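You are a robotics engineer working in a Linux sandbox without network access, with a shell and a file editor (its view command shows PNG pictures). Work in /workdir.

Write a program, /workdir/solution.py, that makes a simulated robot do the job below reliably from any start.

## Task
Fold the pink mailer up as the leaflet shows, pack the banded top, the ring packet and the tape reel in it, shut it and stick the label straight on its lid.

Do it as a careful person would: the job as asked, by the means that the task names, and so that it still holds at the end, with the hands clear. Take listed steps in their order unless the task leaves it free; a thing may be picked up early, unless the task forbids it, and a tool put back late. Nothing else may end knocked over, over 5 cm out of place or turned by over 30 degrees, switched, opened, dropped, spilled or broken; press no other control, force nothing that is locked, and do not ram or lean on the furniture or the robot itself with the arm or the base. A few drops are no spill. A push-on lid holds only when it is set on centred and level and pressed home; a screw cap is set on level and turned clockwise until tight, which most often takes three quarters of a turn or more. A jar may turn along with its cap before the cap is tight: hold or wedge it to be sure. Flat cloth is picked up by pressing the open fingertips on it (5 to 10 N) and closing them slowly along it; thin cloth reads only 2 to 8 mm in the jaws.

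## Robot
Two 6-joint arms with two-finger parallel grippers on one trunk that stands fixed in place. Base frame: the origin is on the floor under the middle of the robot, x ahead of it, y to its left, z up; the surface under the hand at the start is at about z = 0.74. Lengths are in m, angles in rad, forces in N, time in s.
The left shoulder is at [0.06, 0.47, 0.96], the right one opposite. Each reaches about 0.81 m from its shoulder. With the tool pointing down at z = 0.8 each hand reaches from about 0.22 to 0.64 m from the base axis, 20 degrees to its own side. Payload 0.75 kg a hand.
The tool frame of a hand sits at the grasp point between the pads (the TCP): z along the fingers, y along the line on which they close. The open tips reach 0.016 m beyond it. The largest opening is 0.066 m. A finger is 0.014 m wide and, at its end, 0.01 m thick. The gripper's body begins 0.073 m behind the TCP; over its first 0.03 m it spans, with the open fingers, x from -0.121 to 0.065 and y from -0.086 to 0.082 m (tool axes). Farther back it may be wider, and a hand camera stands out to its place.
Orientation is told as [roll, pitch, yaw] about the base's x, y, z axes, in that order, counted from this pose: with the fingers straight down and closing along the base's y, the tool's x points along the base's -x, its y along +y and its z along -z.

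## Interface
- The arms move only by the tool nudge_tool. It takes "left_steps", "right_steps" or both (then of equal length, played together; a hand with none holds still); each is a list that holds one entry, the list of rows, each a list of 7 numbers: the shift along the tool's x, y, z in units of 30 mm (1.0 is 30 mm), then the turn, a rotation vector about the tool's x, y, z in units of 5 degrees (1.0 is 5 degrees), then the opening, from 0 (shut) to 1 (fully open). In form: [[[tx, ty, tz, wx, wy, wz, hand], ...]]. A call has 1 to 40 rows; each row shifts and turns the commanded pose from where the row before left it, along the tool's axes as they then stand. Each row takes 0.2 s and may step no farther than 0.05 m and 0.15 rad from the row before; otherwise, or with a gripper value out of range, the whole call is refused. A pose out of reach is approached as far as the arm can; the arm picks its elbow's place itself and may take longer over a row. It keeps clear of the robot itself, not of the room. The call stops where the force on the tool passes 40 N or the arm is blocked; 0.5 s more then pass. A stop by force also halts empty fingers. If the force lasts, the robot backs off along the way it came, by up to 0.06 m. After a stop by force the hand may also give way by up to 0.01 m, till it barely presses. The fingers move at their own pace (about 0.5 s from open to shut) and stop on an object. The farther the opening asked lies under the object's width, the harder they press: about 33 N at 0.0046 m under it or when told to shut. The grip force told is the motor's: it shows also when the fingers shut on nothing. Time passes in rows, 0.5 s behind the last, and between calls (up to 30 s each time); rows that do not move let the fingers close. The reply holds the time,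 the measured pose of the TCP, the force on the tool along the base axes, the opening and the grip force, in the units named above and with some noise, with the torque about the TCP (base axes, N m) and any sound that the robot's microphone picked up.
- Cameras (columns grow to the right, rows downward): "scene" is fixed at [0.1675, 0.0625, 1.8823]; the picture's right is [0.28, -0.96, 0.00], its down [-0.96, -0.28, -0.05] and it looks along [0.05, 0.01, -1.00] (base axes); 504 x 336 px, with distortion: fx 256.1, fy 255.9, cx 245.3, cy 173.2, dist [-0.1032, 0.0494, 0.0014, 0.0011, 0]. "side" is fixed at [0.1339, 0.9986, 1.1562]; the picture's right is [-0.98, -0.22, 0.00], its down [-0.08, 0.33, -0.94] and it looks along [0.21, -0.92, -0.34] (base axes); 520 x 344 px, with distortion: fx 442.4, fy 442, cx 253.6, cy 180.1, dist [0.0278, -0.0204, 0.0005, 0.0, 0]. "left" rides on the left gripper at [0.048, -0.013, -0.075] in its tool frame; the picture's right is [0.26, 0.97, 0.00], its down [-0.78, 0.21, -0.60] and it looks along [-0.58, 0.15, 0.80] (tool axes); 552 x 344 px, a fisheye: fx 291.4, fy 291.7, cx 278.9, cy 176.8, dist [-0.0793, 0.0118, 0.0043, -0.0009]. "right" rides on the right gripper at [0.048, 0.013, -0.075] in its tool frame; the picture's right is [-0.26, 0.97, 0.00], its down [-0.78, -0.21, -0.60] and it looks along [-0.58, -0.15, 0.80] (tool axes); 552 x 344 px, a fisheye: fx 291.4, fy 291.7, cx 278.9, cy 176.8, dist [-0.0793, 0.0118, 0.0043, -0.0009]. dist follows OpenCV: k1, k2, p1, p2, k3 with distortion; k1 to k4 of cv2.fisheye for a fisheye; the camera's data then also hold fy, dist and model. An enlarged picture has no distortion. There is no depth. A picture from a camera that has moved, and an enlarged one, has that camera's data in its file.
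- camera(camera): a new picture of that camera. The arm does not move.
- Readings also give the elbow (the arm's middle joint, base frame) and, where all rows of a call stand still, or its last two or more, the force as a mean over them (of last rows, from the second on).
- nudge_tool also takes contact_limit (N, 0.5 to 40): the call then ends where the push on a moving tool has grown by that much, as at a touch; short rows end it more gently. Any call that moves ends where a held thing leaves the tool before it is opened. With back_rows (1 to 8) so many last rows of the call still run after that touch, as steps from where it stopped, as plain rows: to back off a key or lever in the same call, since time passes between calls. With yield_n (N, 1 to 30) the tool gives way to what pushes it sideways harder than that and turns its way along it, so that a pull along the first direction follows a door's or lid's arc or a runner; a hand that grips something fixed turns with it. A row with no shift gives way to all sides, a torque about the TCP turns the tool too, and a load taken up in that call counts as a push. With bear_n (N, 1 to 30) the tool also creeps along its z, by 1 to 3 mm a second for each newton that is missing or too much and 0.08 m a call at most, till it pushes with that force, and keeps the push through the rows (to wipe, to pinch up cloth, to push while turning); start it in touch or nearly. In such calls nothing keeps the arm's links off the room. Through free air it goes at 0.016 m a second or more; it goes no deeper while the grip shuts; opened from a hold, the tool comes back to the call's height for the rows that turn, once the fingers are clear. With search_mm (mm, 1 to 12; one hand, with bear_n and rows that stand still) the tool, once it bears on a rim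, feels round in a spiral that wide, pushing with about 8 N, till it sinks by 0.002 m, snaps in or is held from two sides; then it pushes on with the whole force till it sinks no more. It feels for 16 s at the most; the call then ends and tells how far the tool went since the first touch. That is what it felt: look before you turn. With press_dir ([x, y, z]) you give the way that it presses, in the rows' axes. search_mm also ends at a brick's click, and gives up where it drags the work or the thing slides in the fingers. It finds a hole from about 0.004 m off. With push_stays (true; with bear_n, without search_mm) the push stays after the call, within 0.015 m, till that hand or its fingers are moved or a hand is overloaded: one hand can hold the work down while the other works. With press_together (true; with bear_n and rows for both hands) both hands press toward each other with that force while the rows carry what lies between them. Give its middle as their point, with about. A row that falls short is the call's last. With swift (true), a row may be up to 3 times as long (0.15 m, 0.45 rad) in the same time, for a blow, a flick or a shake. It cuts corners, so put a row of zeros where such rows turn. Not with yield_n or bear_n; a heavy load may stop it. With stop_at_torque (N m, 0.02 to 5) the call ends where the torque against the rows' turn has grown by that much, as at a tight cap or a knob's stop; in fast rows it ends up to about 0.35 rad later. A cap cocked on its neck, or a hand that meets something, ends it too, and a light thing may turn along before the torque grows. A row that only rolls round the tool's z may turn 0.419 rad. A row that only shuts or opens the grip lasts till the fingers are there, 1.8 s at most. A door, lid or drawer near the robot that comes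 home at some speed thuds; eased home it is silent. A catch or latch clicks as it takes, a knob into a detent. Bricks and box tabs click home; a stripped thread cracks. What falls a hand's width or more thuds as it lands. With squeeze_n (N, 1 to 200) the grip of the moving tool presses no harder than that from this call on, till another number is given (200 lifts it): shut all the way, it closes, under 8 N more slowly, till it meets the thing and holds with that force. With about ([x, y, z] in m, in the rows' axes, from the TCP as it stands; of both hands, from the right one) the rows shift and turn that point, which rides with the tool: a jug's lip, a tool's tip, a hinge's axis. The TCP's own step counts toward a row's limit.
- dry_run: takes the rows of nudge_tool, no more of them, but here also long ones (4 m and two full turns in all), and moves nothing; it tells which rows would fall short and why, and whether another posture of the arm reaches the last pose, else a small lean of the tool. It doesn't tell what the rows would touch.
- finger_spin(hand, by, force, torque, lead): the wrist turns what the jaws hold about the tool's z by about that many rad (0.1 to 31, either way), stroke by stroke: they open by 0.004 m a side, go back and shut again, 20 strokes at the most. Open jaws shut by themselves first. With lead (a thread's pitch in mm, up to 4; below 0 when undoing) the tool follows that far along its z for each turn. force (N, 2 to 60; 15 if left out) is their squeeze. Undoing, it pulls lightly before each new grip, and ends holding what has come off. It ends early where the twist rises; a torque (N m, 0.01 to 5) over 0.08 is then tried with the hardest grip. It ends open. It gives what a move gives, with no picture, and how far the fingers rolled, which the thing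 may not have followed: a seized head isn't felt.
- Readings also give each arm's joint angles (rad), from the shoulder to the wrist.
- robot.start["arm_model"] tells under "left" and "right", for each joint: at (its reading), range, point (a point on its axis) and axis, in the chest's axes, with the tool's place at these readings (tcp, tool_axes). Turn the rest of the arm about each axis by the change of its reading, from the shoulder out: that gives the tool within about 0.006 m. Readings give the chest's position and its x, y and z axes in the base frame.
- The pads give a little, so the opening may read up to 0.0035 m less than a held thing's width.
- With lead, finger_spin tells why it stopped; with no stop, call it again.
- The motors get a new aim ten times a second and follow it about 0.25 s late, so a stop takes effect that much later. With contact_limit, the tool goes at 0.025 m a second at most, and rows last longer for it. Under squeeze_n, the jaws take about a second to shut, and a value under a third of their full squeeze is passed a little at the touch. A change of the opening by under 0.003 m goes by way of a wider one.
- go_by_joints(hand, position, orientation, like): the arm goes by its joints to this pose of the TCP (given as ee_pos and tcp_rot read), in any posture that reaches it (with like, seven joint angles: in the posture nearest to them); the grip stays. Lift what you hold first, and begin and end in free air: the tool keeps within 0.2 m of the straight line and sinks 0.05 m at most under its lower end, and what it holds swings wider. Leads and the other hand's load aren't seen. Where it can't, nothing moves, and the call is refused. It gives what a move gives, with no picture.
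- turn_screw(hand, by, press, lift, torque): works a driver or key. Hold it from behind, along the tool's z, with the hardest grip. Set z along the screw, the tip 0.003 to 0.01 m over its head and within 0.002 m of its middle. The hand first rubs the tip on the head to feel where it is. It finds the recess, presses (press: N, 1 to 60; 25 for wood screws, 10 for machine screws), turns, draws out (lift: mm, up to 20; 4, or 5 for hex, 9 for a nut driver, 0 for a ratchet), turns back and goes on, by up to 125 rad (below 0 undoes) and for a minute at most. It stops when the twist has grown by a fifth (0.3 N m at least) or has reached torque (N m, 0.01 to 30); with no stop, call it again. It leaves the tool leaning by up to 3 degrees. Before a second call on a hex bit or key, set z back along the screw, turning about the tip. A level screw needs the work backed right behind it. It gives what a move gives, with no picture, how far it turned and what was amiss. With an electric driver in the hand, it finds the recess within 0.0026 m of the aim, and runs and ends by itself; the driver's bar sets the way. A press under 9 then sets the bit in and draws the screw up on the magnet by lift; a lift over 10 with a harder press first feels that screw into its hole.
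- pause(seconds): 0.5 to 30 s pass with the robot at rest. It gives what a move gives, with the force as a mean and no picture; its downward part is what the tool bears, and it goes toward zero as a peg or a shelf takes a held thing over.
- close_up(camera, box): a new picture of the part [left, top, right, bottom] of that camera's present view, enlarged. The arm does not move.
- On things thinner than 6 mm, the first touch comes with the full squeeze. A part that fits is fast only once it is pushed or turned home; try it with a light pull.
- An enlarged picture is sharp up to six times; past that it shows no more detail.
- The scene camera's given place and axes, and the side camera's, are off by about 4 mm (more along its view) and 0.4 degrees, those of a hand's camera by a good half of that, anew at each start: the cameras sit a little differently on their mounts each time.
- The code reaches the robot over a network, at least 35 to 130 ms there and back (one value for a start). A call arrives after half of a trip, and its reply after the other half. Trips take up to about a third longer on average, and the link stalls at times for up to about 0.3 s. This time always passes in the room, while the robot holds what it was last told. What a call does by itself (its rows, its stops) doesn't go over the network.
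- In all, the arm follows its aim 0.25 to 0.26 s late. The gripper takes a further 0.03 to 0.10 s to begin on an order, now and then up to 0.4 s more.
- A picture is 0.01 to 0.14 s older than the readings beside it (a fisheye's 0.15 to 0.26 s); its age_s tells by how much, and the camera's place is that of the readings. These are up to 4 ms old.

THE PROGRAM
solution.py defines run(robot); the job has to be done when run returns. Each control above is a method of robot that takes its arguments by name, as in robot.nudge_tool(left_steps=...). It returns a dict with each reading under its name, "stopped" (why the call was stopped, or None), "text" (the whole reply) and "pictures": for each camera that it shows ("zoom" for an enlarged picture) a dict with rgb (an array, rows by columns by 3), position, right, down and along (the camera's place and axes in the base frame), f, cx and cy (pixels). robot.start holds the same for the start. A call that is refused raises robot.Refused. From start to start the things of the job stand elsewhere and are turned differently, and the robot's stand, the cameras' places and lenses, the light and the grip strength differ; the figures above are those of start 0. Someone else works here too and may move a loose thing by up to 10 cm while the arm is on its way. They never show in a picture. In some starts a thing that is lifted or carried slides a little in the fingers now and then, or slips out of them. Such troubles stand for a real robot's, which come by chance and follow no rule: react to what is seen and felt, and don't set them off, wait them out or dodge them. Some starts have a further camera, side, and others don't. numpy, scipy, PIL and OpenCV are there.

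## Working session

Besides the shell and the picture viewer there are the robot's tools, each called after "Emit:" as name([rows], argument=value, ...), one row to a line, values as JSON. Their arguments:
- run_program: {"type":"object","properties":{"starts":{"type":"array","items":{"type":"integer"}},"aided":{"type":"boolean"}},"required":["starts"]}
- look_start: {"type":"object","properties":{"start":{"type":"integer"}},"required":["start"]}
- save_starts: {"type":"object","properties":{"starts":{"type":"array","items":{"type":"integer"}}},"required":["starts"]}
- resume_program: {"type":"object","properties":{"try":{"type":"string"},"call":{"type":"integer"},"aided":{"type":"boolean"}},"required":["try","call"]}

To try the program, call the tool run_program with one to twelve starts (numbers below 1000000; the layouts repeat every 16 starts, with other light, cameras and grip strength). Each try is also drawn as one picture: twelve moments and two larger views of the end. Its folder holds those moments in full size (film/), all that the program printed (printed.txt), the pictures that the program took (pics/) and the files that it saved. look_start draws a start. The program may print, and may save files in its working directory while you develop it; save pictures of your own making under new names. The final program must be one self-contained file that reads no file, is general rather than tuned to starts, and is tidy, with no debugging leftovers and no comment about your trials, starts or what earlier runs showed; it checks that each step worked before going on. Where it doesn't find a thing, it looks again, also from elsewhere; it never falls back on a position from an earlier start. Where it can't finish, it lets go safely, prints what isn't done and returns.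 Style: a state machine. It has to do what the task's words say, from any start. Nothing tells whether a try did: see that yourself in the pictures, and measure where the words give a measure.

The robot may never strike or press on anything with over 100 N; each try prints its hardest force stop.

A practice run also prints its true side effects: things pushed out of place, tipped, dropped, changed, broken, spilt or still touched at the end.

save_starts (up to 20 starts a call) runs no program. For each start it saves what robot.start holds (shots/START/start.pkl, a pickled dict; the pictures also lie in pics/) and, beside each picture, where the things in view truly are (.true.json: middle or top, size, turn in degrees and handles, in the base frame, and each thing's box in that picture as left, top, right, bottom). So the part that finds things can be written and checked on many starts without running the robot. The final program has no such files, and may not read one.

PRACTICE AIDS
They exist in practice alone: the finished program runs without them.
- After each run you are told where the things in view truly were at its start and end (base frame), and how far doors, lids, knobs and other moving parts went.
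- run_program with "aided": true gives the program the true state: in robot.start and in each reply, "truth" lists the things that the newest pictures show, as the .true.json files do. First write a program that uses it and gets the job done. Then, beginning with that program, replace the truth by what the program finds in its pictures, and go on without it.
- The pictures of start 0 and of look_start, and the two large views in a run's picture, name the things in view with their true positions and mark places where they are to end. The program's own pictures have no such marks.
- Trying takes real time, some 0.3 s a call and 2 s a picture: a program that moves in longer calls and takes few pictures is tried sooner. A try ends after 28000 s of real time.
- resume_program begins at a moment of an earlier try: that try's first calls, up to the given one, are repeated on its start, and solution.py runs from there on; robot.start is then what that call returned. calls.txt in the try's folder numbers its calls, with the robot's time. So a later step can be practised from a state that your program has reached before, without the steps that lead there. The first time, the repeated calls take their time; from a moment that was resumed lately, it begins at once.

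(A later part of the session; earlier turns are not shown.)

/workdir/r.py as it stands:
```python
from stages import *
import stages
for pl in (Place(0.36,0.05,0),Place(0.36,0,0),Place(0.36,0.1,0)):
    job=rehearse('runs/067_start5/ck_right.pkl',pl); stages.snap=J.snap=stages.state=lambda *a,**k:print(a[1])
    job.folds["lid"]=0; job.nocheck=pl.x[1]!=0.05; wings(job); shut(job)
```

```bash
cd /workdir; ls; wc -l src/*.py stages.py dev.py r.py; cat src/a_base.py
```

```text
__pycache__
an1.py
an2.py
an3.py
an4.py
an5.py
an6.py
an7.py
an8.py
an9.py
cal.pkl
clear.py
dev.py
kin.py
kq.py
lay.py
mont.py
opt.py
pics
pr.sh
r.py
rect0.py
runs
s_ears.py
sh.py
shots
solution.py
src
stages.py
start0
t1.py
t2.py
t3.py
t4.py
t5.py
t6.py
t7.py
v
vis.py
  391 src/a_base.py
   81 src/a_goods.py
  286 src/b_move.py
  617 src/c_job.py
   61 stages.py
  119 dev.py
    5 r.py
 1560 total
import re

import cv2
import numpy as np
from scipy.ndimage import map_coordinates
from scipy.optimize import least_squares
from scipy.spatial.transform import Rotation

MM = 0.001
TABLE = 0.74
HANDS = ("left", "right")
SIGN = {"left": -1, "right": 1}
EX, EY, EZ = np.eye(3)
DOWN = np.diag([-1.0, 1.0, -1.0])


class Trouble(Exception):
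    """A step that could not be done."""


class Stopped(Trouble):
    """A move that the robot ended early."""


def vec(*x):
    return np.array(x, float)


def unit(v):
    v = np.asarray(v, float)
    return v / (np.linalg.norm(v, axis=-1, keepdims=True) + 1e-12)


def turn(v):
    return Rotation.from_rotvec(v).as_matrix()


def turn_of(R):
    return Rotation.from_matrix(R).as_rotvec()


def rot_y(a):
    c, s = np.cos(a), np.sin(a)
    return np.array([[c, 0, s], [0, 1, 0], [-s, 0, c]])


def rot_z(a):
    c, s = np.cos(a), np.sin(a)
    return np.array([[c, -s, 0], [s, c, 0], [0, 0, 1]])


def wrap(a, period=2 * np.pi):
    return (a + period / 2) % period - period / 2


def sind(a):
    return np.sin(np.radians(a))


def cosd(a):
    return np.cos(np.radians(a))


# ---------------------------------------------------------------- arms

class Arm:
    """Kinematics of one arm, with its joints' offsets, sag and friction. Poses are those of the fingertips."""

    UPPER = vec(0.05955, 0, 0.3)
    FOREARM, TO_TCP, TO_TIP = 0.3, 0.1997, 0.2157
    LOW = vec(-3.05, -1.81, 0.04, -3.05, -1.83, -3.05)
    HIGH = vec(3.05, 1.22, 3.10, 3.05, 2.19, 3.05)
    STIFFNESS = vec(80, 265, 340, 30, 90, 30)
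    PLAY = vec(2.5, 0, 0, 3, 3.5, 3.3) * 1e-3

    def __init__(self, hand, start):
        self.hand, self.side = hand, SIGN[hand]
        self.shoulder = np.array(start["chest position"]) + vec(0.06, -0.47 * self.side, 0)
        self.mirror = vec(self.side, 1, 1, self.side, 1, self.side)
        self.offset = np.zeros(6)
        self.mount = np.zeros(6)
        self.lag = np.array([[0, 3.7, 3.3, 12, 7, 0], [0, 0.7, -0.2, 12, 7, 0]]) * 1e-3
        self.lag_samples = np.ones((2, 6))
        self.bias = np.zeros(6)
        self.lean = np.zeros(6)
        self.travel = np.zeros(6)
        self.force = np.zeros(3)
        self.grip = 1.0
        self.read(start)
        self.aim = self.q.copy()
        self.command = self.q.copy()

    def read(self, reply):
        self.reading = np.delete(reply[self.hand + "_joint angles"], 2)
        self.width = reply[self.hand + "_width"]
        self.load = np.array(reply[self.hand + "_force"])

    @property
    def q(self):
        return self.reading + self.offset

    def chain(self, q, length=TO_TIP):
        q = q * self.mirror
        R0 = rot_z(q[0])
        R1 = R0 @ rot_y(q[1])
        elbow = self.shoulder + R1 @ self.UPPER
        R2 = R1 @ rot_y(q[2])
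        wrist = elbow + R2[:, 2] * self.FOREARM
        R3 = R2 @ rot_z(q[3])
        R = R3 @ rot_y(q[4]) @ rot_z(q[5])
        points = np.array([self.shoulder, self.shoulder, elbow, wrist, wrist, wrist])
        axes = np.array([EZ, R0[:, 1], R0[:, 1], R2[:, 2], R3[:, 1], R[:, 2]]) * self.mirror[:, None]
        return wrist + R[:, 2] * length, R, points, axes

    def pose(self, q=None):
        return self.chain(self.q if q is None else q)[:2]

    def solve(self, p, R, near):
        """Joint angles for a pose, in the posture nearest to `near`; None if there are none."""
        w = p - R[:, 2] * self.TO_TIP - self.shoulder
        upper, d = np.linalg.norm(self.UPPER), np.linalg.norm(w)
        if not 0.1 < d < upper + self.FOREARM - 1e-4:
            return None
        crook = np.arctan2(self.UPPER[0], self.UPPER[2])
        bend = np.arccos((d * d - upper ** 2 - self.FOREARM ** 2) / (2 * upper * self.FOREARM))
        lift = np.arctan2(self.FOREARM * np.sin(bend), upper + self.FOREARM * np.cos(bend))
        q0, q1, q2 = np.arctan2(w[1], w[0]), np.arctan2(np.hypot(w[0], w[1]), w[2]) - lift - crook, bend + crook
        W = (rot_z(q0) @ rot_y(q1 + q2)).T @ R
        q3, q4, q5 = np.arctan2(W[1, 2], W[0, 2]), np.arccos(np.clip(W[2, 2], -1, 1)), np.arctan2(W[2, 1], -W[2, 0])
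        both = [vec(q0, q1, q2, q3, q4, q5) * self.mirror,
                vec(q0, q1, q2, wrap(q3 + np.pi), -q4, wrap(q5 + np.pi)) * self.mirror]
        q = min(both, key=lambda x: np.abs(x - near).sum())
        return q if (q > self.LOW).all() and (q < self.HIGH).all() else None

    def weight(self, q):
        """The torques that gravity puts on the joints."""
        p, R, points, axes = self.chain(q)
        masses = ((0.8, (points[1] + points[2]) / 2, 1), (0.7, (points[2] + 2 * points[3]) / 3, 2),
                  (0.3, points[3], 3), (0.9, p - 0.126 * R[:, 2] - 0.01 * R[:, 0], 5))
        torque = np.zeros(6)
        for mass, centre, last in masses:
            torque[:last + 1] += (np.cross(centre - points, -9.81 * mass * EZ) * axes).sum(1)[:last + 1]
        return torque

    def trail(self, q, lean):
        """How far the joints rest from their command, having last moved in the directions `lean`."""
        return self.weight(q) * (self.lag[0] * (1 - lean) + self.lag[1] * (1 + lean)) / 2 - self.PLAY * lean

    def learn(self):
        """Refine the shoulder's and the elbow's friction from a move that has just ended in free air."""
        for j in (1, 2):
            if abs(self.travel[j]) > 0.015:
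                k = int(self.travel[j] > 0)
                self.lag_samples[k, j] += 1
                seen = (self.reading[j] - self.command[j]) / self.weight(self.q)[j]
                self.lag[k, j] += (seen - self.lag[k, j]) / min(self.lag_samples[k, j], 8)

    def halted(self):
        """After a stop, the commanded pose is the measured one."""
        self.command, self.aim, self.force, self.lean = self.reading, self.q, np.zeros(3), np.zeros(6)

    def row_to(self, q, grip, force):
        """The row that brings the joints to q and pushes with `force`, with sag and friction allowed for."""
        step = q - self.aim
        self.lean = np.clip(self.lean + step / 0.002, -1, 1)
        self.travel = np.where(self.travel * step < 0, 0, self.travel) + step
        p, _, points, axes = self.chain(q)
        push = (np.cross(p - points, force) * axes).sum(1) / self.STIFFNESS
        command = q - self.offset - self.trail(q, self.lean) - self.bias + push
        p0, R0 = self.chain(self.command, self.TO_TCP)[:2]
        p1, R1 = self.chain(command, self.TO_TCP)[:2]
        self.aim, self.command, self.grip, self.force = q, command, grip, force
        return [*(R0.T @ (p1 - p0) / 0.03), *(np.degrees(turn_of(R0.T @ R1)) / 5), float(grip)]


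# ---------------------------------------------------------------- pictures

class View:
    """A picture with the place of its camera."""

    def __init__(self, picture):
        self.data = {k: v for k, v in picture.items() if k != "rgb"}
        self.rgb = picture["rgb"]
        u, _, vt = np.linalg.svd(np.array([picture["right"], picture["down"], picture["along"]]).T)
        self.R, self.t = u @ vt, np.array(picture["position"])
        self.told = self.R, self.t
        smooth = cv2.GaussianBlur(self.rgb.astype(np.float32), (0, 0), 0.7)
        self.light = smooth.mean(2)
        self.pink = (smooth[..., 0] - smooth[..., 1]) / (self.light + 20)
        self.evidence = np.where(self.pink > 0.2, 1, np.where(self.light > 75, -1, 0)).astype(np.int8)

    def project(self, P, R=None, t=None):
        X = (np.asarray(P) - (self.t if t is None else t)) @ (self.R if R is None else R)
        d, k = self.data, self.data.get("dist")
        if d.get("model") == "fisheye":
            r = np.hypot(X[..., 0], X[..., 1]) + 1e-12
            a = np.minimum(np.arctan2(r, X[..., 2]), 1.4)
            s = a * (1 + k[0] * a ** 2 + k[1] * a ** 4 + k[2] * a ** 6 + k[3] * a ** 8) / r
            x, y = X[..., 0] * s, X[..., 1] * s
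        else:
            z = np.maximum(X[..., 2], 1e-3)
            x, y = X[..., 0] / z, X[..., 1] / z
            if d.get("model") == "radial":
                r2 = x * x + y * y
                s = 1 + k[0] * r2 + k[1] * r2 ** 2 + k[4] * r2 ** 3
                x, y = (x * s + 2 * k[2] * x * y + k[3] * (r2 + 2 * x * x),
                        y * s + k[2] * (r2 + 2 * y * y) + 2 * k[3] * x * y)
        return np.stack([d["f"] * x + d["cx"], d.get("fy", d["f"]) * y + d["cy"]], -1)

    def inside(self, q, margin=2):
        h, w = self.light.shape
        return (q[..., 0] > margin) & (q[..., 0] < w - 1 - margin) & (q[..., 1] > margin) & (q[..., 1] < h - 1 - margin)

    @staticmethod
    def sample(image, q):
        return map_coordinates(image, [q[..., 1], q[..., 0]], order=1, mode="nearest")

    def pink_edges(self, q, normal, reach):
        """For each pixel q: how far along its normal the pink ends, and whether it does."""
        s, k = np.arange(-reach - 2.5, reach + 2.51, 0.5), 5
        xy = q[:, None] + normal[:, None] * s[None, :, None]
        pink, light = self.sample(self.pink, xy), self.sample(self.light, xy)
        drop = (pink[:, :-2 * k] - pink[:, 2 * k:]) * (light[:, 2 * k:] > 70) * (light[:, :-2 * k] > 60)
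        first, rows = np.argmax(drop - 0.0005 * np.abs(s[k:-k]), 1), np.arange(len(q))
        step = (pink * (light + 20))[rows[:, None], first[:, None] + np.arange(2 * k + 1)]
        share = np.clip((step - step[:, -1:]) / (step[:, :1] - step[:, -1:] + 1e-6), 0, 1).sum(1)
        return s[first] + 0.5 * (share - 0.5), self.inside(xy).all(1) & (drop[rows, first] > 0.1)

    def match_outline(self, P, N, reach):
        """Which points P of a flat outline with normals N show as an edge, with the edge's pixels and normals."""
        q = self.project(P)
        along = self.project(P + np.cross(N, EZ) * MM) - q
        normal = unit(np.stack([along[:, 1], -along[:, 0]], 1))
        normal *= np.sign((normal * (self.project(P + N * MM) - q)).sum(1))[:, None]
        shift, seen = self.pink_edges(q, normal, reach)
        seen &= (P - self.t) @ self.R[:, 2] > 0.03
        return seen, (q + normal * shift[:, None])[seen], normal[seen]


# ---------------------------------------------------------------- the flat blank
# The mailer's frame: u to its right, v to its back, w up, in mm from the middle of the floor's underside.

CARD = 2.7
BLANK_HALF = [
    [(0, -110.6), (5.6, -112.2), (9.5, -115.8), (11, -121.3), (80, -121.3)],
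    [(81, -119.4), (99.2, -118.1), (124, -103.8), (124, -55.8), (120, -51.5)],
    [(125, -50.4), (156.3, -50.4)], [(157, -46.3), (232.8, -43), (232.8, -11)],
    [(232.8, 11), (232.8, 43), (157, 46.3)], [(156.3, 50.4), (125, 50.4)],
    [(120, 52), (124, 56.5), (124, 104), (99.4, 118.5), (82, 119.6)],
    [(76, 125), (82, 125.7), (93, 129.3), (103.4, 134.7), (113.8, 142), (125, 152.4), (135.2, 164.2), (135.2, 187),
     (73, 210)],
    [(67, 219), (67, 262), (65.3, 269.8), (60.5, 277), (53.5, 281.6), (45.5, 283.3), (0, 283.3)]]


def blank_outline(step=4):
    P, N = [], []
    for line in BLANK_HALF:
        for a, b in zip(np.array(line), np.array(line[1:])):
            n, d = max(1, int(np.linalg.norm(b - a) / step)), unit(b - a)
            for t in (np.arange(n) + 0.5) / n:
                u, v = a + (b - a) * t
                P += [(u, v, CARD), (-u, v, CARD)]
                N += [(d[1], -d[0], 0), (-d[1], -d[0], 0)]
    return np.array(P), np.array(N)


class Place:
    """Where the mailer stands: the middle of its floor, and its turn from square to the robot."""

    def __init__(self, x, y, yaw):
        self.x = vec(x, y, yaw)
        self.origin, self.R = vec(x, y, TABLE), rot_z(yaw - np.pi / 2)

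    def at(self, P):
        return np.asarray(P, float) * MM @ self.R.T + self.origin

    def local(self, P):
        return (np.asarray(P) - self.origin) @ self.R / MM


# ---------------------------------------------------------------- the mailer as hinged panels

def panel_table():
    """name: (parent, a point of the crease, the way out from it, outline), all as they lie in the flat blank."""
    def both(half):
        return half + [(-u, v) for u, v in half[::-1] if u]

    ear = [(80, 51.7), (120, 51.7), (124, 56), (124, 104), (99.3, 118.3), (80, 119.6)]
    table = {
        "floor": (None, None, None, both([(83.2, -49), (83.2, 49)])),
        "front": ("floor", (0, -49), (0, -1), both(BLANK_HALF[0] + [(80, -49)])),
        "back": ("floor", (0, 49), (0, 1), both([(80, 49), (80, 122.2)])),
        "lid": ("back", (0, 122.2), (0, 1), both([(72.5, 122.2), (72.5, 217.3)])),
        "tuck": ("lid", (0, 217.3), (0, 1), both([(67, 217.3)] + BLANK_HALF[-1][1:-1]))}
    for side, s in SIGN.items():
        for name, parent, u, outline in (
                ("front ear", "front", 80, [(u, -v) for u, v in ear[::-1]]),
                ("back ear", "back", 80, ear),
                ("wing", "lid", 72.5, [(72.5, 125)] + BLANK_HALF[-2][1:-1] + [(72.5, 210.2)]),
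                ("outer", "floor", 83.2, [(83.2, -50.4), (156.2, -50.4), (156.2, 50.4), (83.2, 50.4)]),
                ("top", side + " outer", 156.2, [(156.2, -46.3), (163, -46.3), (163, 46.3), (156.2, 46.3)]),
                ("inner", side + " top", 163, [(163, -46.3), (232.8, -43), (232.8, 43), (163, 46.3)])):
            table[side + " " + name] = (parent, (s * u, 0), (s, 0), [(s * u, v) for u, v in outline[::s]])
    return table


PANELS = panel_table()


def panel_frames(folds):
    """For each panel, the turn and shift that take it from the flat blank to where these folds (degrees) put it."""
    frames = {"floor": (np.eye(3), np.zeros(3))}
    for name, (parent, crease, out, _) in PANELS.items():
        if parent:
            R0, t0 = frames[parent]
            R, c = turn(vec(out[1], -out[0], 0) * np.radians(folds.get(name, 0))), vec(*crease, CARD / 2)
            frames[name] = R0 @ R, R0 @ (c - R @ c) + t0
    return frames


def panel_rims(step=5):
    """Points round each panel's outline, the directions along it, and the panels they belong to."""
    points, along, owner = [], [], []
    for i, (_, _, _, outline) in enumerate(PANELS.values()):
        corners = np.array(outline, float)
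        for a, b in zip(corners, np.roll(corners, -1, 0)):
            n = int(np.ceil(np.linalg.norm(b - a) / step))
            points += [a + (b - a) * t for t in np.arange(n) / n]
            along += [(b - a) / n] * n
            owner += [i] * n
    return np.array(points), np.array(along), np.array(owner)


RIM, RIM_STEP, RIM_OWNER = panel_rims()


def rim_points(place, folds, eye, shift=0.0):
    """The rims of the faces that the mailer turns toward an eye, in the base frame."""
    frames = panel_frames(folds)
    R, t = (np.array([frames[name][k] for name in PANELS]) for k in (0, 1))
    upper = ((place.local(eye) - t) * R[:, :, 2]).sum(1) > CARD / 2
    flat = np.c_[RIM + shift * RIM_STEP, CARD * upper[RIM_OWNER]]
    return place.at(np.einsum("nij,nj->ni", R[RIM_OWNER], flat) + t[RIM_OWNER])


def silhouette(view, place, folds):
    q = np.round(np.clip(view.project(rim_points(place, folds, view.t)), -2000, 2000) * 16).astype(np.int32)
    mask = np.zeros(view.light.shape, np.uint8)
    for i in range(len(PANELS)):
        cv2.fillPoly(mask, [q[RIM_OWNER == i]], 1, shift=4)
    return mask


def likeness(views, place, folds):
    """How much pink the mailer's silhouette covers, less the bright background that it covers."""
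    return sum(float(view.evidence[silhouette(view, place, folds) > 0].sum()) for view in views)


def scan_fold(views, place, folds, name, angles):
    return max(angles, key=lambda a: likeness(views, place, {**folds, name: a}))


def fit_mailer(views, place, folds, loose=(), reaches=(8, 4, 3), slack=0.01):
    """Fit the place and the folds named in `loose` to the pink edges in some views.
    Gives both, how uncertain each loose fold is, and the number of edge points that agree."""
    def model(x):
        return Place(*x[:3]), {**folds, **dict(zip(loose, x[3:]))}

    x = guess = np.r_[place.x, [folds.get(name, 0) for name in loose]]
    prior = np.r_[slack, slack, 8 * slack, [20] * len(loose)]
    for reach in reaches:
        matches = []
        for view in views:
            mask, P = silhouette(view, *model(x)), rim_points(*model(x), view.t, 0.5)
            q = view.project(P)
            along = view.project(rim_points(*model(x), view.t, 0.7)) - q
            normal = unit(np.c_[along[:, 1], -along[:, 0]])
            ahead, behind = (view.sample(mask.astype(np.float32), q + s * 3 * normal) for s in (1, -1))
            normal *= np.sign(behind - ahead)[:, None]
            shift, seen = view.pink_edges(q, normal, reach)
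            seen &= (np.abs(behind - ahead) > 0.9) & ((P - view.t) @ view.R[:, 2] > 0.03)
            matches.append((view, seen, (q + normal * shift[:, None])[seen], normal[seen]))

        def misfit(y):
            return np.concatenate([((view.project(rim_points(*model(y), view.t, 0.5)[seen]) - edge) * normal).sum(1)
                                   for view, seen, edge, normal in matches] + [(y - guess) / prior * 0.5])

        fit = least_squares(misfit, x, loss="cauchy", f_scale=max(reach / 5, 0.7), x_scale=prior, max_nfev=12)
        x = fit.x
    doubt = np.sqrt(np.diag(np.linalg.inv(fit.jac.T @ fit.jac + np.diag(0.01 / prior ** 2))))
    return *model(x), dict(zip(loose, doubt[3:])), int((np.abs(fit.fun[:-len(x)]) < 1.2).sum())
```

```bash
cd /workdir; cat src/b_move.py src/a_goods.py
```

```text
# ---------------------------------------------------------------- moving and looking

def tool(azimuth, tilt, spin=0):
    """Tool axes in the mailer's frame, for a right hand. The hand leans by `tilt` degrees toward `azimuth`
    (0 is right, -90 the front); with no spin the fingers close level and the camera is underneath."""
    return rot_z(np.radians(azimuth)) @ rot_y(np.radians(tilt)) @ np.diag([1.0, -1, -1]) @ rot_z(np.radians(spin))


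def pad_tool(facing, out, side=0, camera=-90):
    """Tool axes with the fingers closing along the azimuth `facing`. The hand leans that way by `out` degrees, and by
    `side` degrees toward its camera, which stands `camera` degrees round from there."""
    return rot_z(np.radians(facing)) @ rot_y(np.radians(out)) @ tool(camera, side)


def pad_corner(R, grip, outward):
    """From the middle of the hand: the lower corner of the outer finger's pad, with the height of the lowest point."""
    y = R[:, 1] * np.sign(R[:, 1] @ outward)
    corner = 33 * grip * y - 7 * R[:, 0] * np.sign(R[2, 0].round(6))
    return corner + EZ * min(0, 10 * y[2])


def finger_shape(fingers):
    """Points on the edges of the fingers named by 1 and -1 (mm, in the tool's axes, from the inner edge of the end)."""
    z = np.arange(0, 90, 2.0)
    wide, thick = np.minimum(28, 7 + z * 0.32), np.clip(0.45 * z, 10, 26)
    return np.concatenate([np.c_[sx * x, sy * y, -z] for sx in (1, -1) for sy in fingers
                           for x, y in ((wide, 0 * z), (7 + 0 * z, thick), ((wide + 7) / 2, thick / 2))])


def against(R, folds, panels, uv, finger=0, grip=0.0, face=-1):
    """Where the hand is when a finger (0 for both, shut) touches, over `uv`, the outer face of some panels that lie
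    in one plane. With face=1 it is the inner face."""
    axes, shift = panel_frames(folds)[panels[0]]
    points = finger_shape([finger] if finger else [1, -1]) @ R.T @ axes + vec(*uv, 0)
    outlines = [np.array(PANELS[name][3], np.float32) for name in panels]
    over = [any(cv2.pointPolygonTest(o, (u, v), False) >= 0 for o in outlines) for u, v, _ in points]
    height = CARD * (face > 0) - face * (face * points[over, 2]).min()
    return axes @ vec(*uv, height) + shift - R[:, 1] * 33 * grip * finger


class Way:
    """A waypoint of the fingertips in the base frame. What is left out stays as it was."""

    def __init__(self, p=None, R=None, grip=None, force=None, speed=0.08, rows=1):
        self.p, self.R, self.grip, self.force, self.speed, self.rows = p, R, grip, force, speed, rows


class Body:
    """Both arms and the cameras."""

    def __init__(self, robot):
        self.robot = robot
        self.arms = {h: Arm(h, robot.start) for h in HANDS}
        self.scene = View(robot.start["pictures"]["scene"])
        self.scene_error = np.zeros(6)
        self.reply = robot.start
        self.clicks = 0

    def call(self, name, **arguments):
        reply = getattr(self.robot, name)(**arguments)
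        self.clicks += len(re.findall(r"heard:.*click", reply["text"]))
        if "left_joint angles" in reply:
            self.reply = reply
            for arm in self.arms.values():
                arm.read(reply)
        return reply

    def jump(self, hand, p, R, like=None):
        """Go through free air by the joints. This also ties the commanded pose to a known one."""
        arm = self.arms[hand]
        q = arm.solve(p, R, vec(1, 0.5, 1.5, 0, 1, 0) if like is None else like)
        if q is None:
            raise Trouble("the %s hand cannot reach a pose it needs" % hand)
        command = q - arm.offset - arm.trail(q, 0)
        tcp, axes = arm.chain(command, arm.TO_TCP)[:2]
        self.call("go_by_joints", hand=hand, position=tcp.tolist(), like=np.insert(command, 2, 0).tolist(),
                  orientation=Rotation.from_matrix(axes @ DOWN).as_euler("xyz").tolist())
        arm.command, arm.aim, arm.force, arm.bias, arm.travel = command, arm.q, np.zeros(3), np.zeros(6), np.zeros(6)
        arm.lean = np.clip((q - arm.q) / (arm.trail(q, 0) - arm.trail(q, 1)), -1, 1)

    def leg(self, arm, state, way):
        """A function giving (p, R, grip, force) part of the way to a waypoint, and how many rows it needs."""
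        q, grip0, force0 = state
        p0, R0 = arm.pose(q)
        p1, R1 = p0 if way.p is None else way.p, R0 if way.R is None else way.R
        grip1, force1 = grip0 if way.grip is None else way.grip, force0 if way.force is None else way.force
        twist = turn_of(R0.T @ R1)
        rows = max(way.rows, np.linalg.norm(p1 - p0) / (0.2 * way.speed), np.linalg.norm(twist) / 0.09,
                   np.linalg.norm(force1 - force0) / 4)
        notches = max(1, int(abs(grip1 - grip0) / 0.065))
        return (lambda t: (p0 + (p1 - p0) * t, R0 @ turn(twist * t),
                           grip1 + (grip0 - grip1) * np.floor((1 - t) * notches + 0.49) / notches,
                           force0 + (force1 - force0) * t)), int(np.ceil(rows - 1e-6))

    def plan(self, ways):
        """Joint angles, grips and forces, row by row, for lists of waypoints that the hands pass together."""
        state = {h: (self.arms[h].aim, self.arms[h].grip, self.arms[h].force) for h in ways}
        steps = {h: [] for h in ways}
        for i in range(max(map(len, ways.values()))):
            legs = {h: self.leg(self.arms[h], state[h], w[i] if i < len(w) else Way()) for h, w in ways.items()}
            n = max(rows for _, rows in legs.values())
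            for rows in (n, 2 * n, 4 * n):
                paths = {h: self.joint_path(self.arms[h], state[h][0], part, rows) for h, (part, _) in legs.items()}
                if all(paths.values()):
                    break
            else:
                raise Trouble("a hand cannot follow its path")
            for h, path in paths.items():
                steps[h] += path
                state[h] = path[-1]
        return steps

    @staticmethod
    def joint_path(arm, q, part, rows):
        path = []
        for t in np.arange(1, rows + 1) / rows:
            p, R, grip, force = part(t)
            before, q = q, arm.solve(p, R, q)
            if q is None or np.abs(q - before).max() > 0.2:
                return None
            path.append((q, grip, force))
        return path

    def move(self, ways, free=False, holding=False, **options):
        """Pass the waypoints. `free` says that the hands end touching nothing, `holding` that they carry a thing."""
        steps = self.plan(ways)
        for h in steps:
            self.arms[h].travel = np.zeros(6)
            if free:
                self.arms[h].bias = np.zeros(6)
        first = 0
        while first < max(map(len, steps.values())):
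            rows = {h + "_steps": [[self.arms[h].row_to(*s) for s in steps[h][first:first + 40]]] for h in steps}
            reply = self.call("nudge_tool", **rows, **options)
            if not reply["stopped"]:
                first += 40
                continue
            for h in steps:
                self.arms[h].halted()
            row = re.search(r"in row (\d+)", reply["stopped"])
            if holding or not row or "held thing left" not in reply["stopped"]:
                raise Stopped(reply["stopped"])
            first += max(1, int(row.group(1)) - 1)
        for h in steps if free else ():
            self.arms[h].learn()

    def error(self, hand):
        """How far the fingertips are from where they were sent."""
        arm = self.arms[hand]
        return arm.pose()[0] - arm.pose(arm.aim)[0]

    def settle(self, *hands, within=1.5 * MM):
        """Work off what friction has left of the last move. Only for hands that touch nothing."""
        for _ in range(3):
            off = [h for h in hands if np.linalg.norm(self.error(h)) > within]
            if not off:
                return
            rows = {}
            for h in off:
                arm = self.arms[h]
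                goal, miss = arm.aim, arm.q - arm.aim
                sliding = (miss * arm.lean < 0) & (np.abs(arm.lean) > 0.9)
                arm.bias += 0.5 * miss * sliding
                arm.aim = goal + miss * (np.abs(miss) > 0.0008)
                rows[h + "_steps"] = [[arm.row_to(goal, arm.grip, arm.force)]]
            self.call("nudge_tool", **rows)

    def picture(self, camera, box=None):
        if box is None:
            view = View(self.call("camera", camera=camera)["pictures"][camera])
        else:
            view = View(self.call("close_up", camera=camera, box=[int(round(x)) for x in box])["pictures"]["zoom"])
        view.camera = camera
        view.reading = self.arms[camera].reading if camera in self.arms else None
        self.correct(view)
        return view

    def correct(self, view):
        """Put the camera of a view where it truly was."""
        R, t = view.told
        if view.camera in self.arms:
            arm = self.arms[view.camera]
            view.R, view.t = hand_camera(arm, view, arm.offset, arm.mount)
        elif view.camera == "scene":
            view.R, view.t = turn(self.scene_error[:3]) @ R, t + self.scene_error[3:]

    def from_above(self, points, margin=0.02):
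        """An enlarged scene picture that holds these points."""
        q = self.scene.project(points)
        pad = margin * self.scene.data["f"] / np.linalg.norm(np.mean(points, 0) - self.scene.t)
        h, w = self.scene.light.shape
        low, high = np.maximum(q.min(0) - pad, 0), np.minimum(q.max(0) + pad, [w, h])
        return self.picture("scene", [*low, *high])


def hand_camera(arm, view, offset, mount):
    p0, R0 = arm.pose(view.reading)
    p1, R1 = arm.pose(view.reading + offset)
    return R1 @ turn(mount[:3]) @ R0.T @ view.told[0], p1 + R1 @ (R0.T @ (view.told[1] - p0) + mount[3:])


def find_blank(view):
    """The place of the flat blank, by laying its shape over the pink of a picture in all turns."""
    cell = 0.004
    xs, ys = np.arange(-0.1, 0.85, cell), np.arange(-0.6, 0.6, cell)
    q = view.project(np.stack(np.meshgrid(xs, ys, [TABLE + CARD * MM], indexing="ij"), -1)[:, :, 0])
    pink = view.sample(view.pink, q)
    bright = view.inside(q) & (view.sample(view.light, q) > 75)
    level = np.median(pink[bright]) + 0.1
    score = np.where(bright, np.where(pink > level, 1.0, -1.0), 0).astype(np.float32)
    half = np.array([p for line in BLANK_HALF for p in line])
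    shape = np.r_[half, half[::-1] * [-1, 1]]
    best = (-np.inf,)
    for yaw in np.radians(np.arange(-70, 71, 2)):
        pattern = np.zeros((161, 161), np.float32)
        corners = np.c_[shape, np.zeros(len(shape))] @ rot_z(yaw - np.pi / 2).T * MM / cell + 80
        cv2.fillPoly(pattern, [np.round(corners[:, 1::-1]).astype(np.int32)], 1)
        fit = cv2.filter2D(score, -1, pattern, borderType=cv2.BORDER_CONSTANT) / pattern.sum()
        i, j = np.unravel_index(fit.argmax(), fit.shape)
        best = max(best, (fit[i, j], xs[i], ys[j], yaw))
    return fit_blank(view, Place(*best[1:])) if best[0] > 0.5 else None


def fit_blank(view, place, reaches=(10, 5, 3)):
    P, N = blank_outline()
    for reach in reaches:
        seen, edge, normal = view.match_outline(place.at(P), N @ place.R.T, reach)
        if seen.sum() < 60:
            return None
        fit = least_squares(lambda x: ((view.project(Place(*x).at(P[seen])) - edge) * normal).sum(1), place.x,
                            loss="cauchy", f_scale=reach / 8, x_scale=0.01)
        place = Place(*fit.x)
    return place


def locate_camera(view, place):
    """Move a view's camera to where the flat blank says it is; gives the weight matrix of that pose, or None."""
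    P, N = blank_outline()
    P, N = place.at(P), N @ place.R.T
    for reach in (36, 24, 14, 8, 5, 4):
        seen, edge, normal = view.match_outline(P, N, reach)
        if seen.sum() < 40:
            return None

        def misfit(x):
            q = view.project(P[seen], turn(x[:3]) @ view.R, view.t + x[3:])
            return np.r_[((q - edge) * normal).sum(1), x[:3] * 3, x[3:] * 30]

        fit = least_squares(misfit, np.zeros(6), loss="soft_l1" if reach > 10 else "cauchy", f_scale=reach / 10,
                            x_scale=0.01)
        view.R, view.t = turn(fit.x[:3]) @ view.R, view.t + fit.x[3:]
    if (np.abs(fit.fun[:-6]) < 0.5).sum() < max(90, 0.75 * seen.sum()):
        return None
    spread = np.linalg.inv(fit.jac.T @ fit.jac) * 0.36 + np.diag([0.001 ** 2] * 3 + [0.0003 ** 2] * 3)
    return np.linalg.cholesky(np.linalg.inv(spread)).T


def calibrate(body, place, views):
    """Fit the joints' offsets, the cameras' mounts and the blank's place to located hand pictures."""
    def misfit(x):
        true, out = Place(*(place.x + x[24:])), []
        spin = true.R @ place.R.T
        for view, weight in views:
            own = x[:12] if view.camera == "left" else x[12:24]
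            R, t = hand_camera(body.arms[view.camera], view, own[:6], own[6:])
            out += list(weight @ np.r_[turn_of(spin @ view.R @ R.T), true.at(place.local(view.t)) - t])
        return np.r_[out, x / np.r_[np.tile([0.015, 0.006, 0.008, 0.04, 0.04, 0.04] + [0.003] * 6, 2), [0.01] * 3]]

    fit = least_squares(misfit, np.zeros(27), loss="soft_l1", x_scale=0.01)
    for arm, own in zip(body.arms.values(), (fit.x[:12], fit.x[12:24])):
        arm.aim = arm.aim + own[:6] - arm.offset
        arm.offset, arm.mount = own[:6], own[6:]
    return Place(*(place.x + fit.x[24:])), np.sqrt(np.mean(fit.fun[:-27] ** 2))


def body_clearance(p, R, points):
    """How far (mm) some points are from the gripper's rail, camera and bracket."""
    local = (points - p) @ R / MM
    return min(np.linalg.norm(np.maximum(0, np.maximum(low - local, local - high)), axis=1).min()
               for low, high in np.array([((-30, -86, -117), (30, 86, -89)), ((35, -30, -115), (66, 30, -88)),
                                          ((-121, -25, -160), (-35, 25, -113))]))


BASE_EDGE = np.array([(x, y, 0.833) for x in (0.10, 0.12, 0.14, 0.16, 0.18) for y in np.arange(-0.7, 0.7, 0.02)])


# ---------------------------------------------------------------- the goods and the label

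BOARD = 0.009
GOODS = {"banded top": (115, 50, 17), "ring packet": (58, 42, 16), "tape reel": (50, 50, 16)}


class Plan:
    """A picture laid flat at some height, as lightness, redness and blueness relative to the table's."""

    def __init__(self, view, low, high, z, cell):
        self.xs, self.ys = (np.arange(a, b, cell) for a, b in zip(low, high))
        self.cell = cell / MM
        points = np.stack(np.meshgrid(self.xs, self.ys, [z], indexing="ij"), -1)[:, :, 0]
        q = view.project(points)
        self.seen = view.inside(q) & ((points - view.t) @ view.R[:, 2] > 0.02)
        r, g, b = np.log(cv2.GaussianBlur(view.rgb.astype(np.float32), (0, 0), 0.9) + 4).transpose(2, 0, 1)
        channels = (r + g + b) / 3, r - g, b - g
        table = (view.light > 0.6 * np.percentile(view.light, 90)) & (np.abs(r - g - 0.04) < 0.12)
        self.light, self.red, self.blue = (view.sample(c - np.median(c[table]), q) for c in channels)

    def response(self, evidence, pattern):
        return cv2.filter2D((evidence * self.seen).astype(np.float32), -1, pattern.astype(np.float32),
                            borderType=cv2.BORDER_CONSTANT)

    def grid(self, reach, yaw=0.0):
        """The cells of a pattern in mm, along and across a direction."""
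        steps = np.arange(-int(reach / self.cell), int(reach / self.cell) + 1) * self.cell
        x, y = np.meshgrid(steps, steps, indexing="ij")
        return x * np.cos(yaw) + y * np.sin(yaw), y * np.cos(yaw) - x * np.sin(yaw)

    def peak(self, score):
        i, j = np.unravel_index(score.argmax(), score.shape)
        return float(score[i, j]), self.xs[i], self.ys[j]

    def rectangle(self, evidence, length, width, gap=0):
        """The best (score, x, y, yaw) for a rectangle of evidence with none round it nor in a gap across its middle."""
        def attempt(yaw):
            along, across = np.abs(self.grid(np.hypot(length, width) / 2 + 10, yaw))
            out = np.maximum(along - length / 2, across - width / 2)
            inside = ramp(-np.maximum(out, gap / 2 - along if gap else out), -self.cell / 2, self.cell / 2)
            return *self.peak(self.response(evidence, (inside - (1 - inside) * (out < 8)) / inside.sum())), yaw

        best = max(attempt(yaw) for yaw in np.radians(np.arange(0, 180, 8)))
        return max(attempt(best[3] + step) for step in np.radians(np.arange(-5, 5.1, 1)))

    def disc(self, evidence, diameter):
        """The best (score, x, y, 0) for a disc of evidence that is lighter than what is round it."""
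        x, y = self.grid(diameter / 2 + 6)
        radius = np.hypot(x, y) + 1e-6
        rim, inside = ramp(np.abs(radius - diameter / 2), 2.5, 1), radius < diameter / 2 - 2
        slope = np.gradient(cv2.GaussianBlur(self.light, (0, 0), 1.2 / self.cell), self.cell)
        steep = np.hypot(*slope) + 0.01
        edge = -sum(self.response(s / steep, rim * d / radius / rim.sum()) for s, d in zip(slope, (x, y)))
        return *self.peak(edge * self.response(evidence, inside / inside.sum())), 0.0


def ramp(x, zero, one):
    return np.clip((x - zero) / (one - zero), 0, 1)


def find_good(view, name, low, high, z, cell=0.002):
    """Where one of the goods lies between two corners, and its turn; None if it does not show."""
    plan, (length, width, _) = Plan(view, low, high, z, cell), GOODS[name]
    if name == "banded top":
        gold = ramp(plan.blue, -0.09, -0.16) * ramp(plan.red, 0.24, 0.18) * ramp(plan.red, -0.12, -0.05)
        found = plan.rectangle(gold * ramp(plan.light, -1.2, -0.9), length, width, gap=42)
    elif name == "ring packet":
        found = plan.rectangle(ramp(plan.blue, 0.01, 0.05) * ramp(plan.red, -0.08, -0.18), length, width)
    else:
        white = ramp(plan.light, -0.4, -0.2) * ramp(np.abs(plan.red), 0.14, 0.09) * ramp(plan.blue, -0.12, -0.07)
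        found = plan.disc(white, width)
    find_good.score = found[0]
    return vec(*found[1:]) if found[0] > 0.35 else None


def on_board(view, point):
    """Whether the green board shows at a point."""
    plan = Plan(view, point - 0.008, point + 0.008, TABLE + BOARD, MM)
    return (plan.red[plan.seen] < -0.18).sum() > 0.15 * plan.seen.sum()
```

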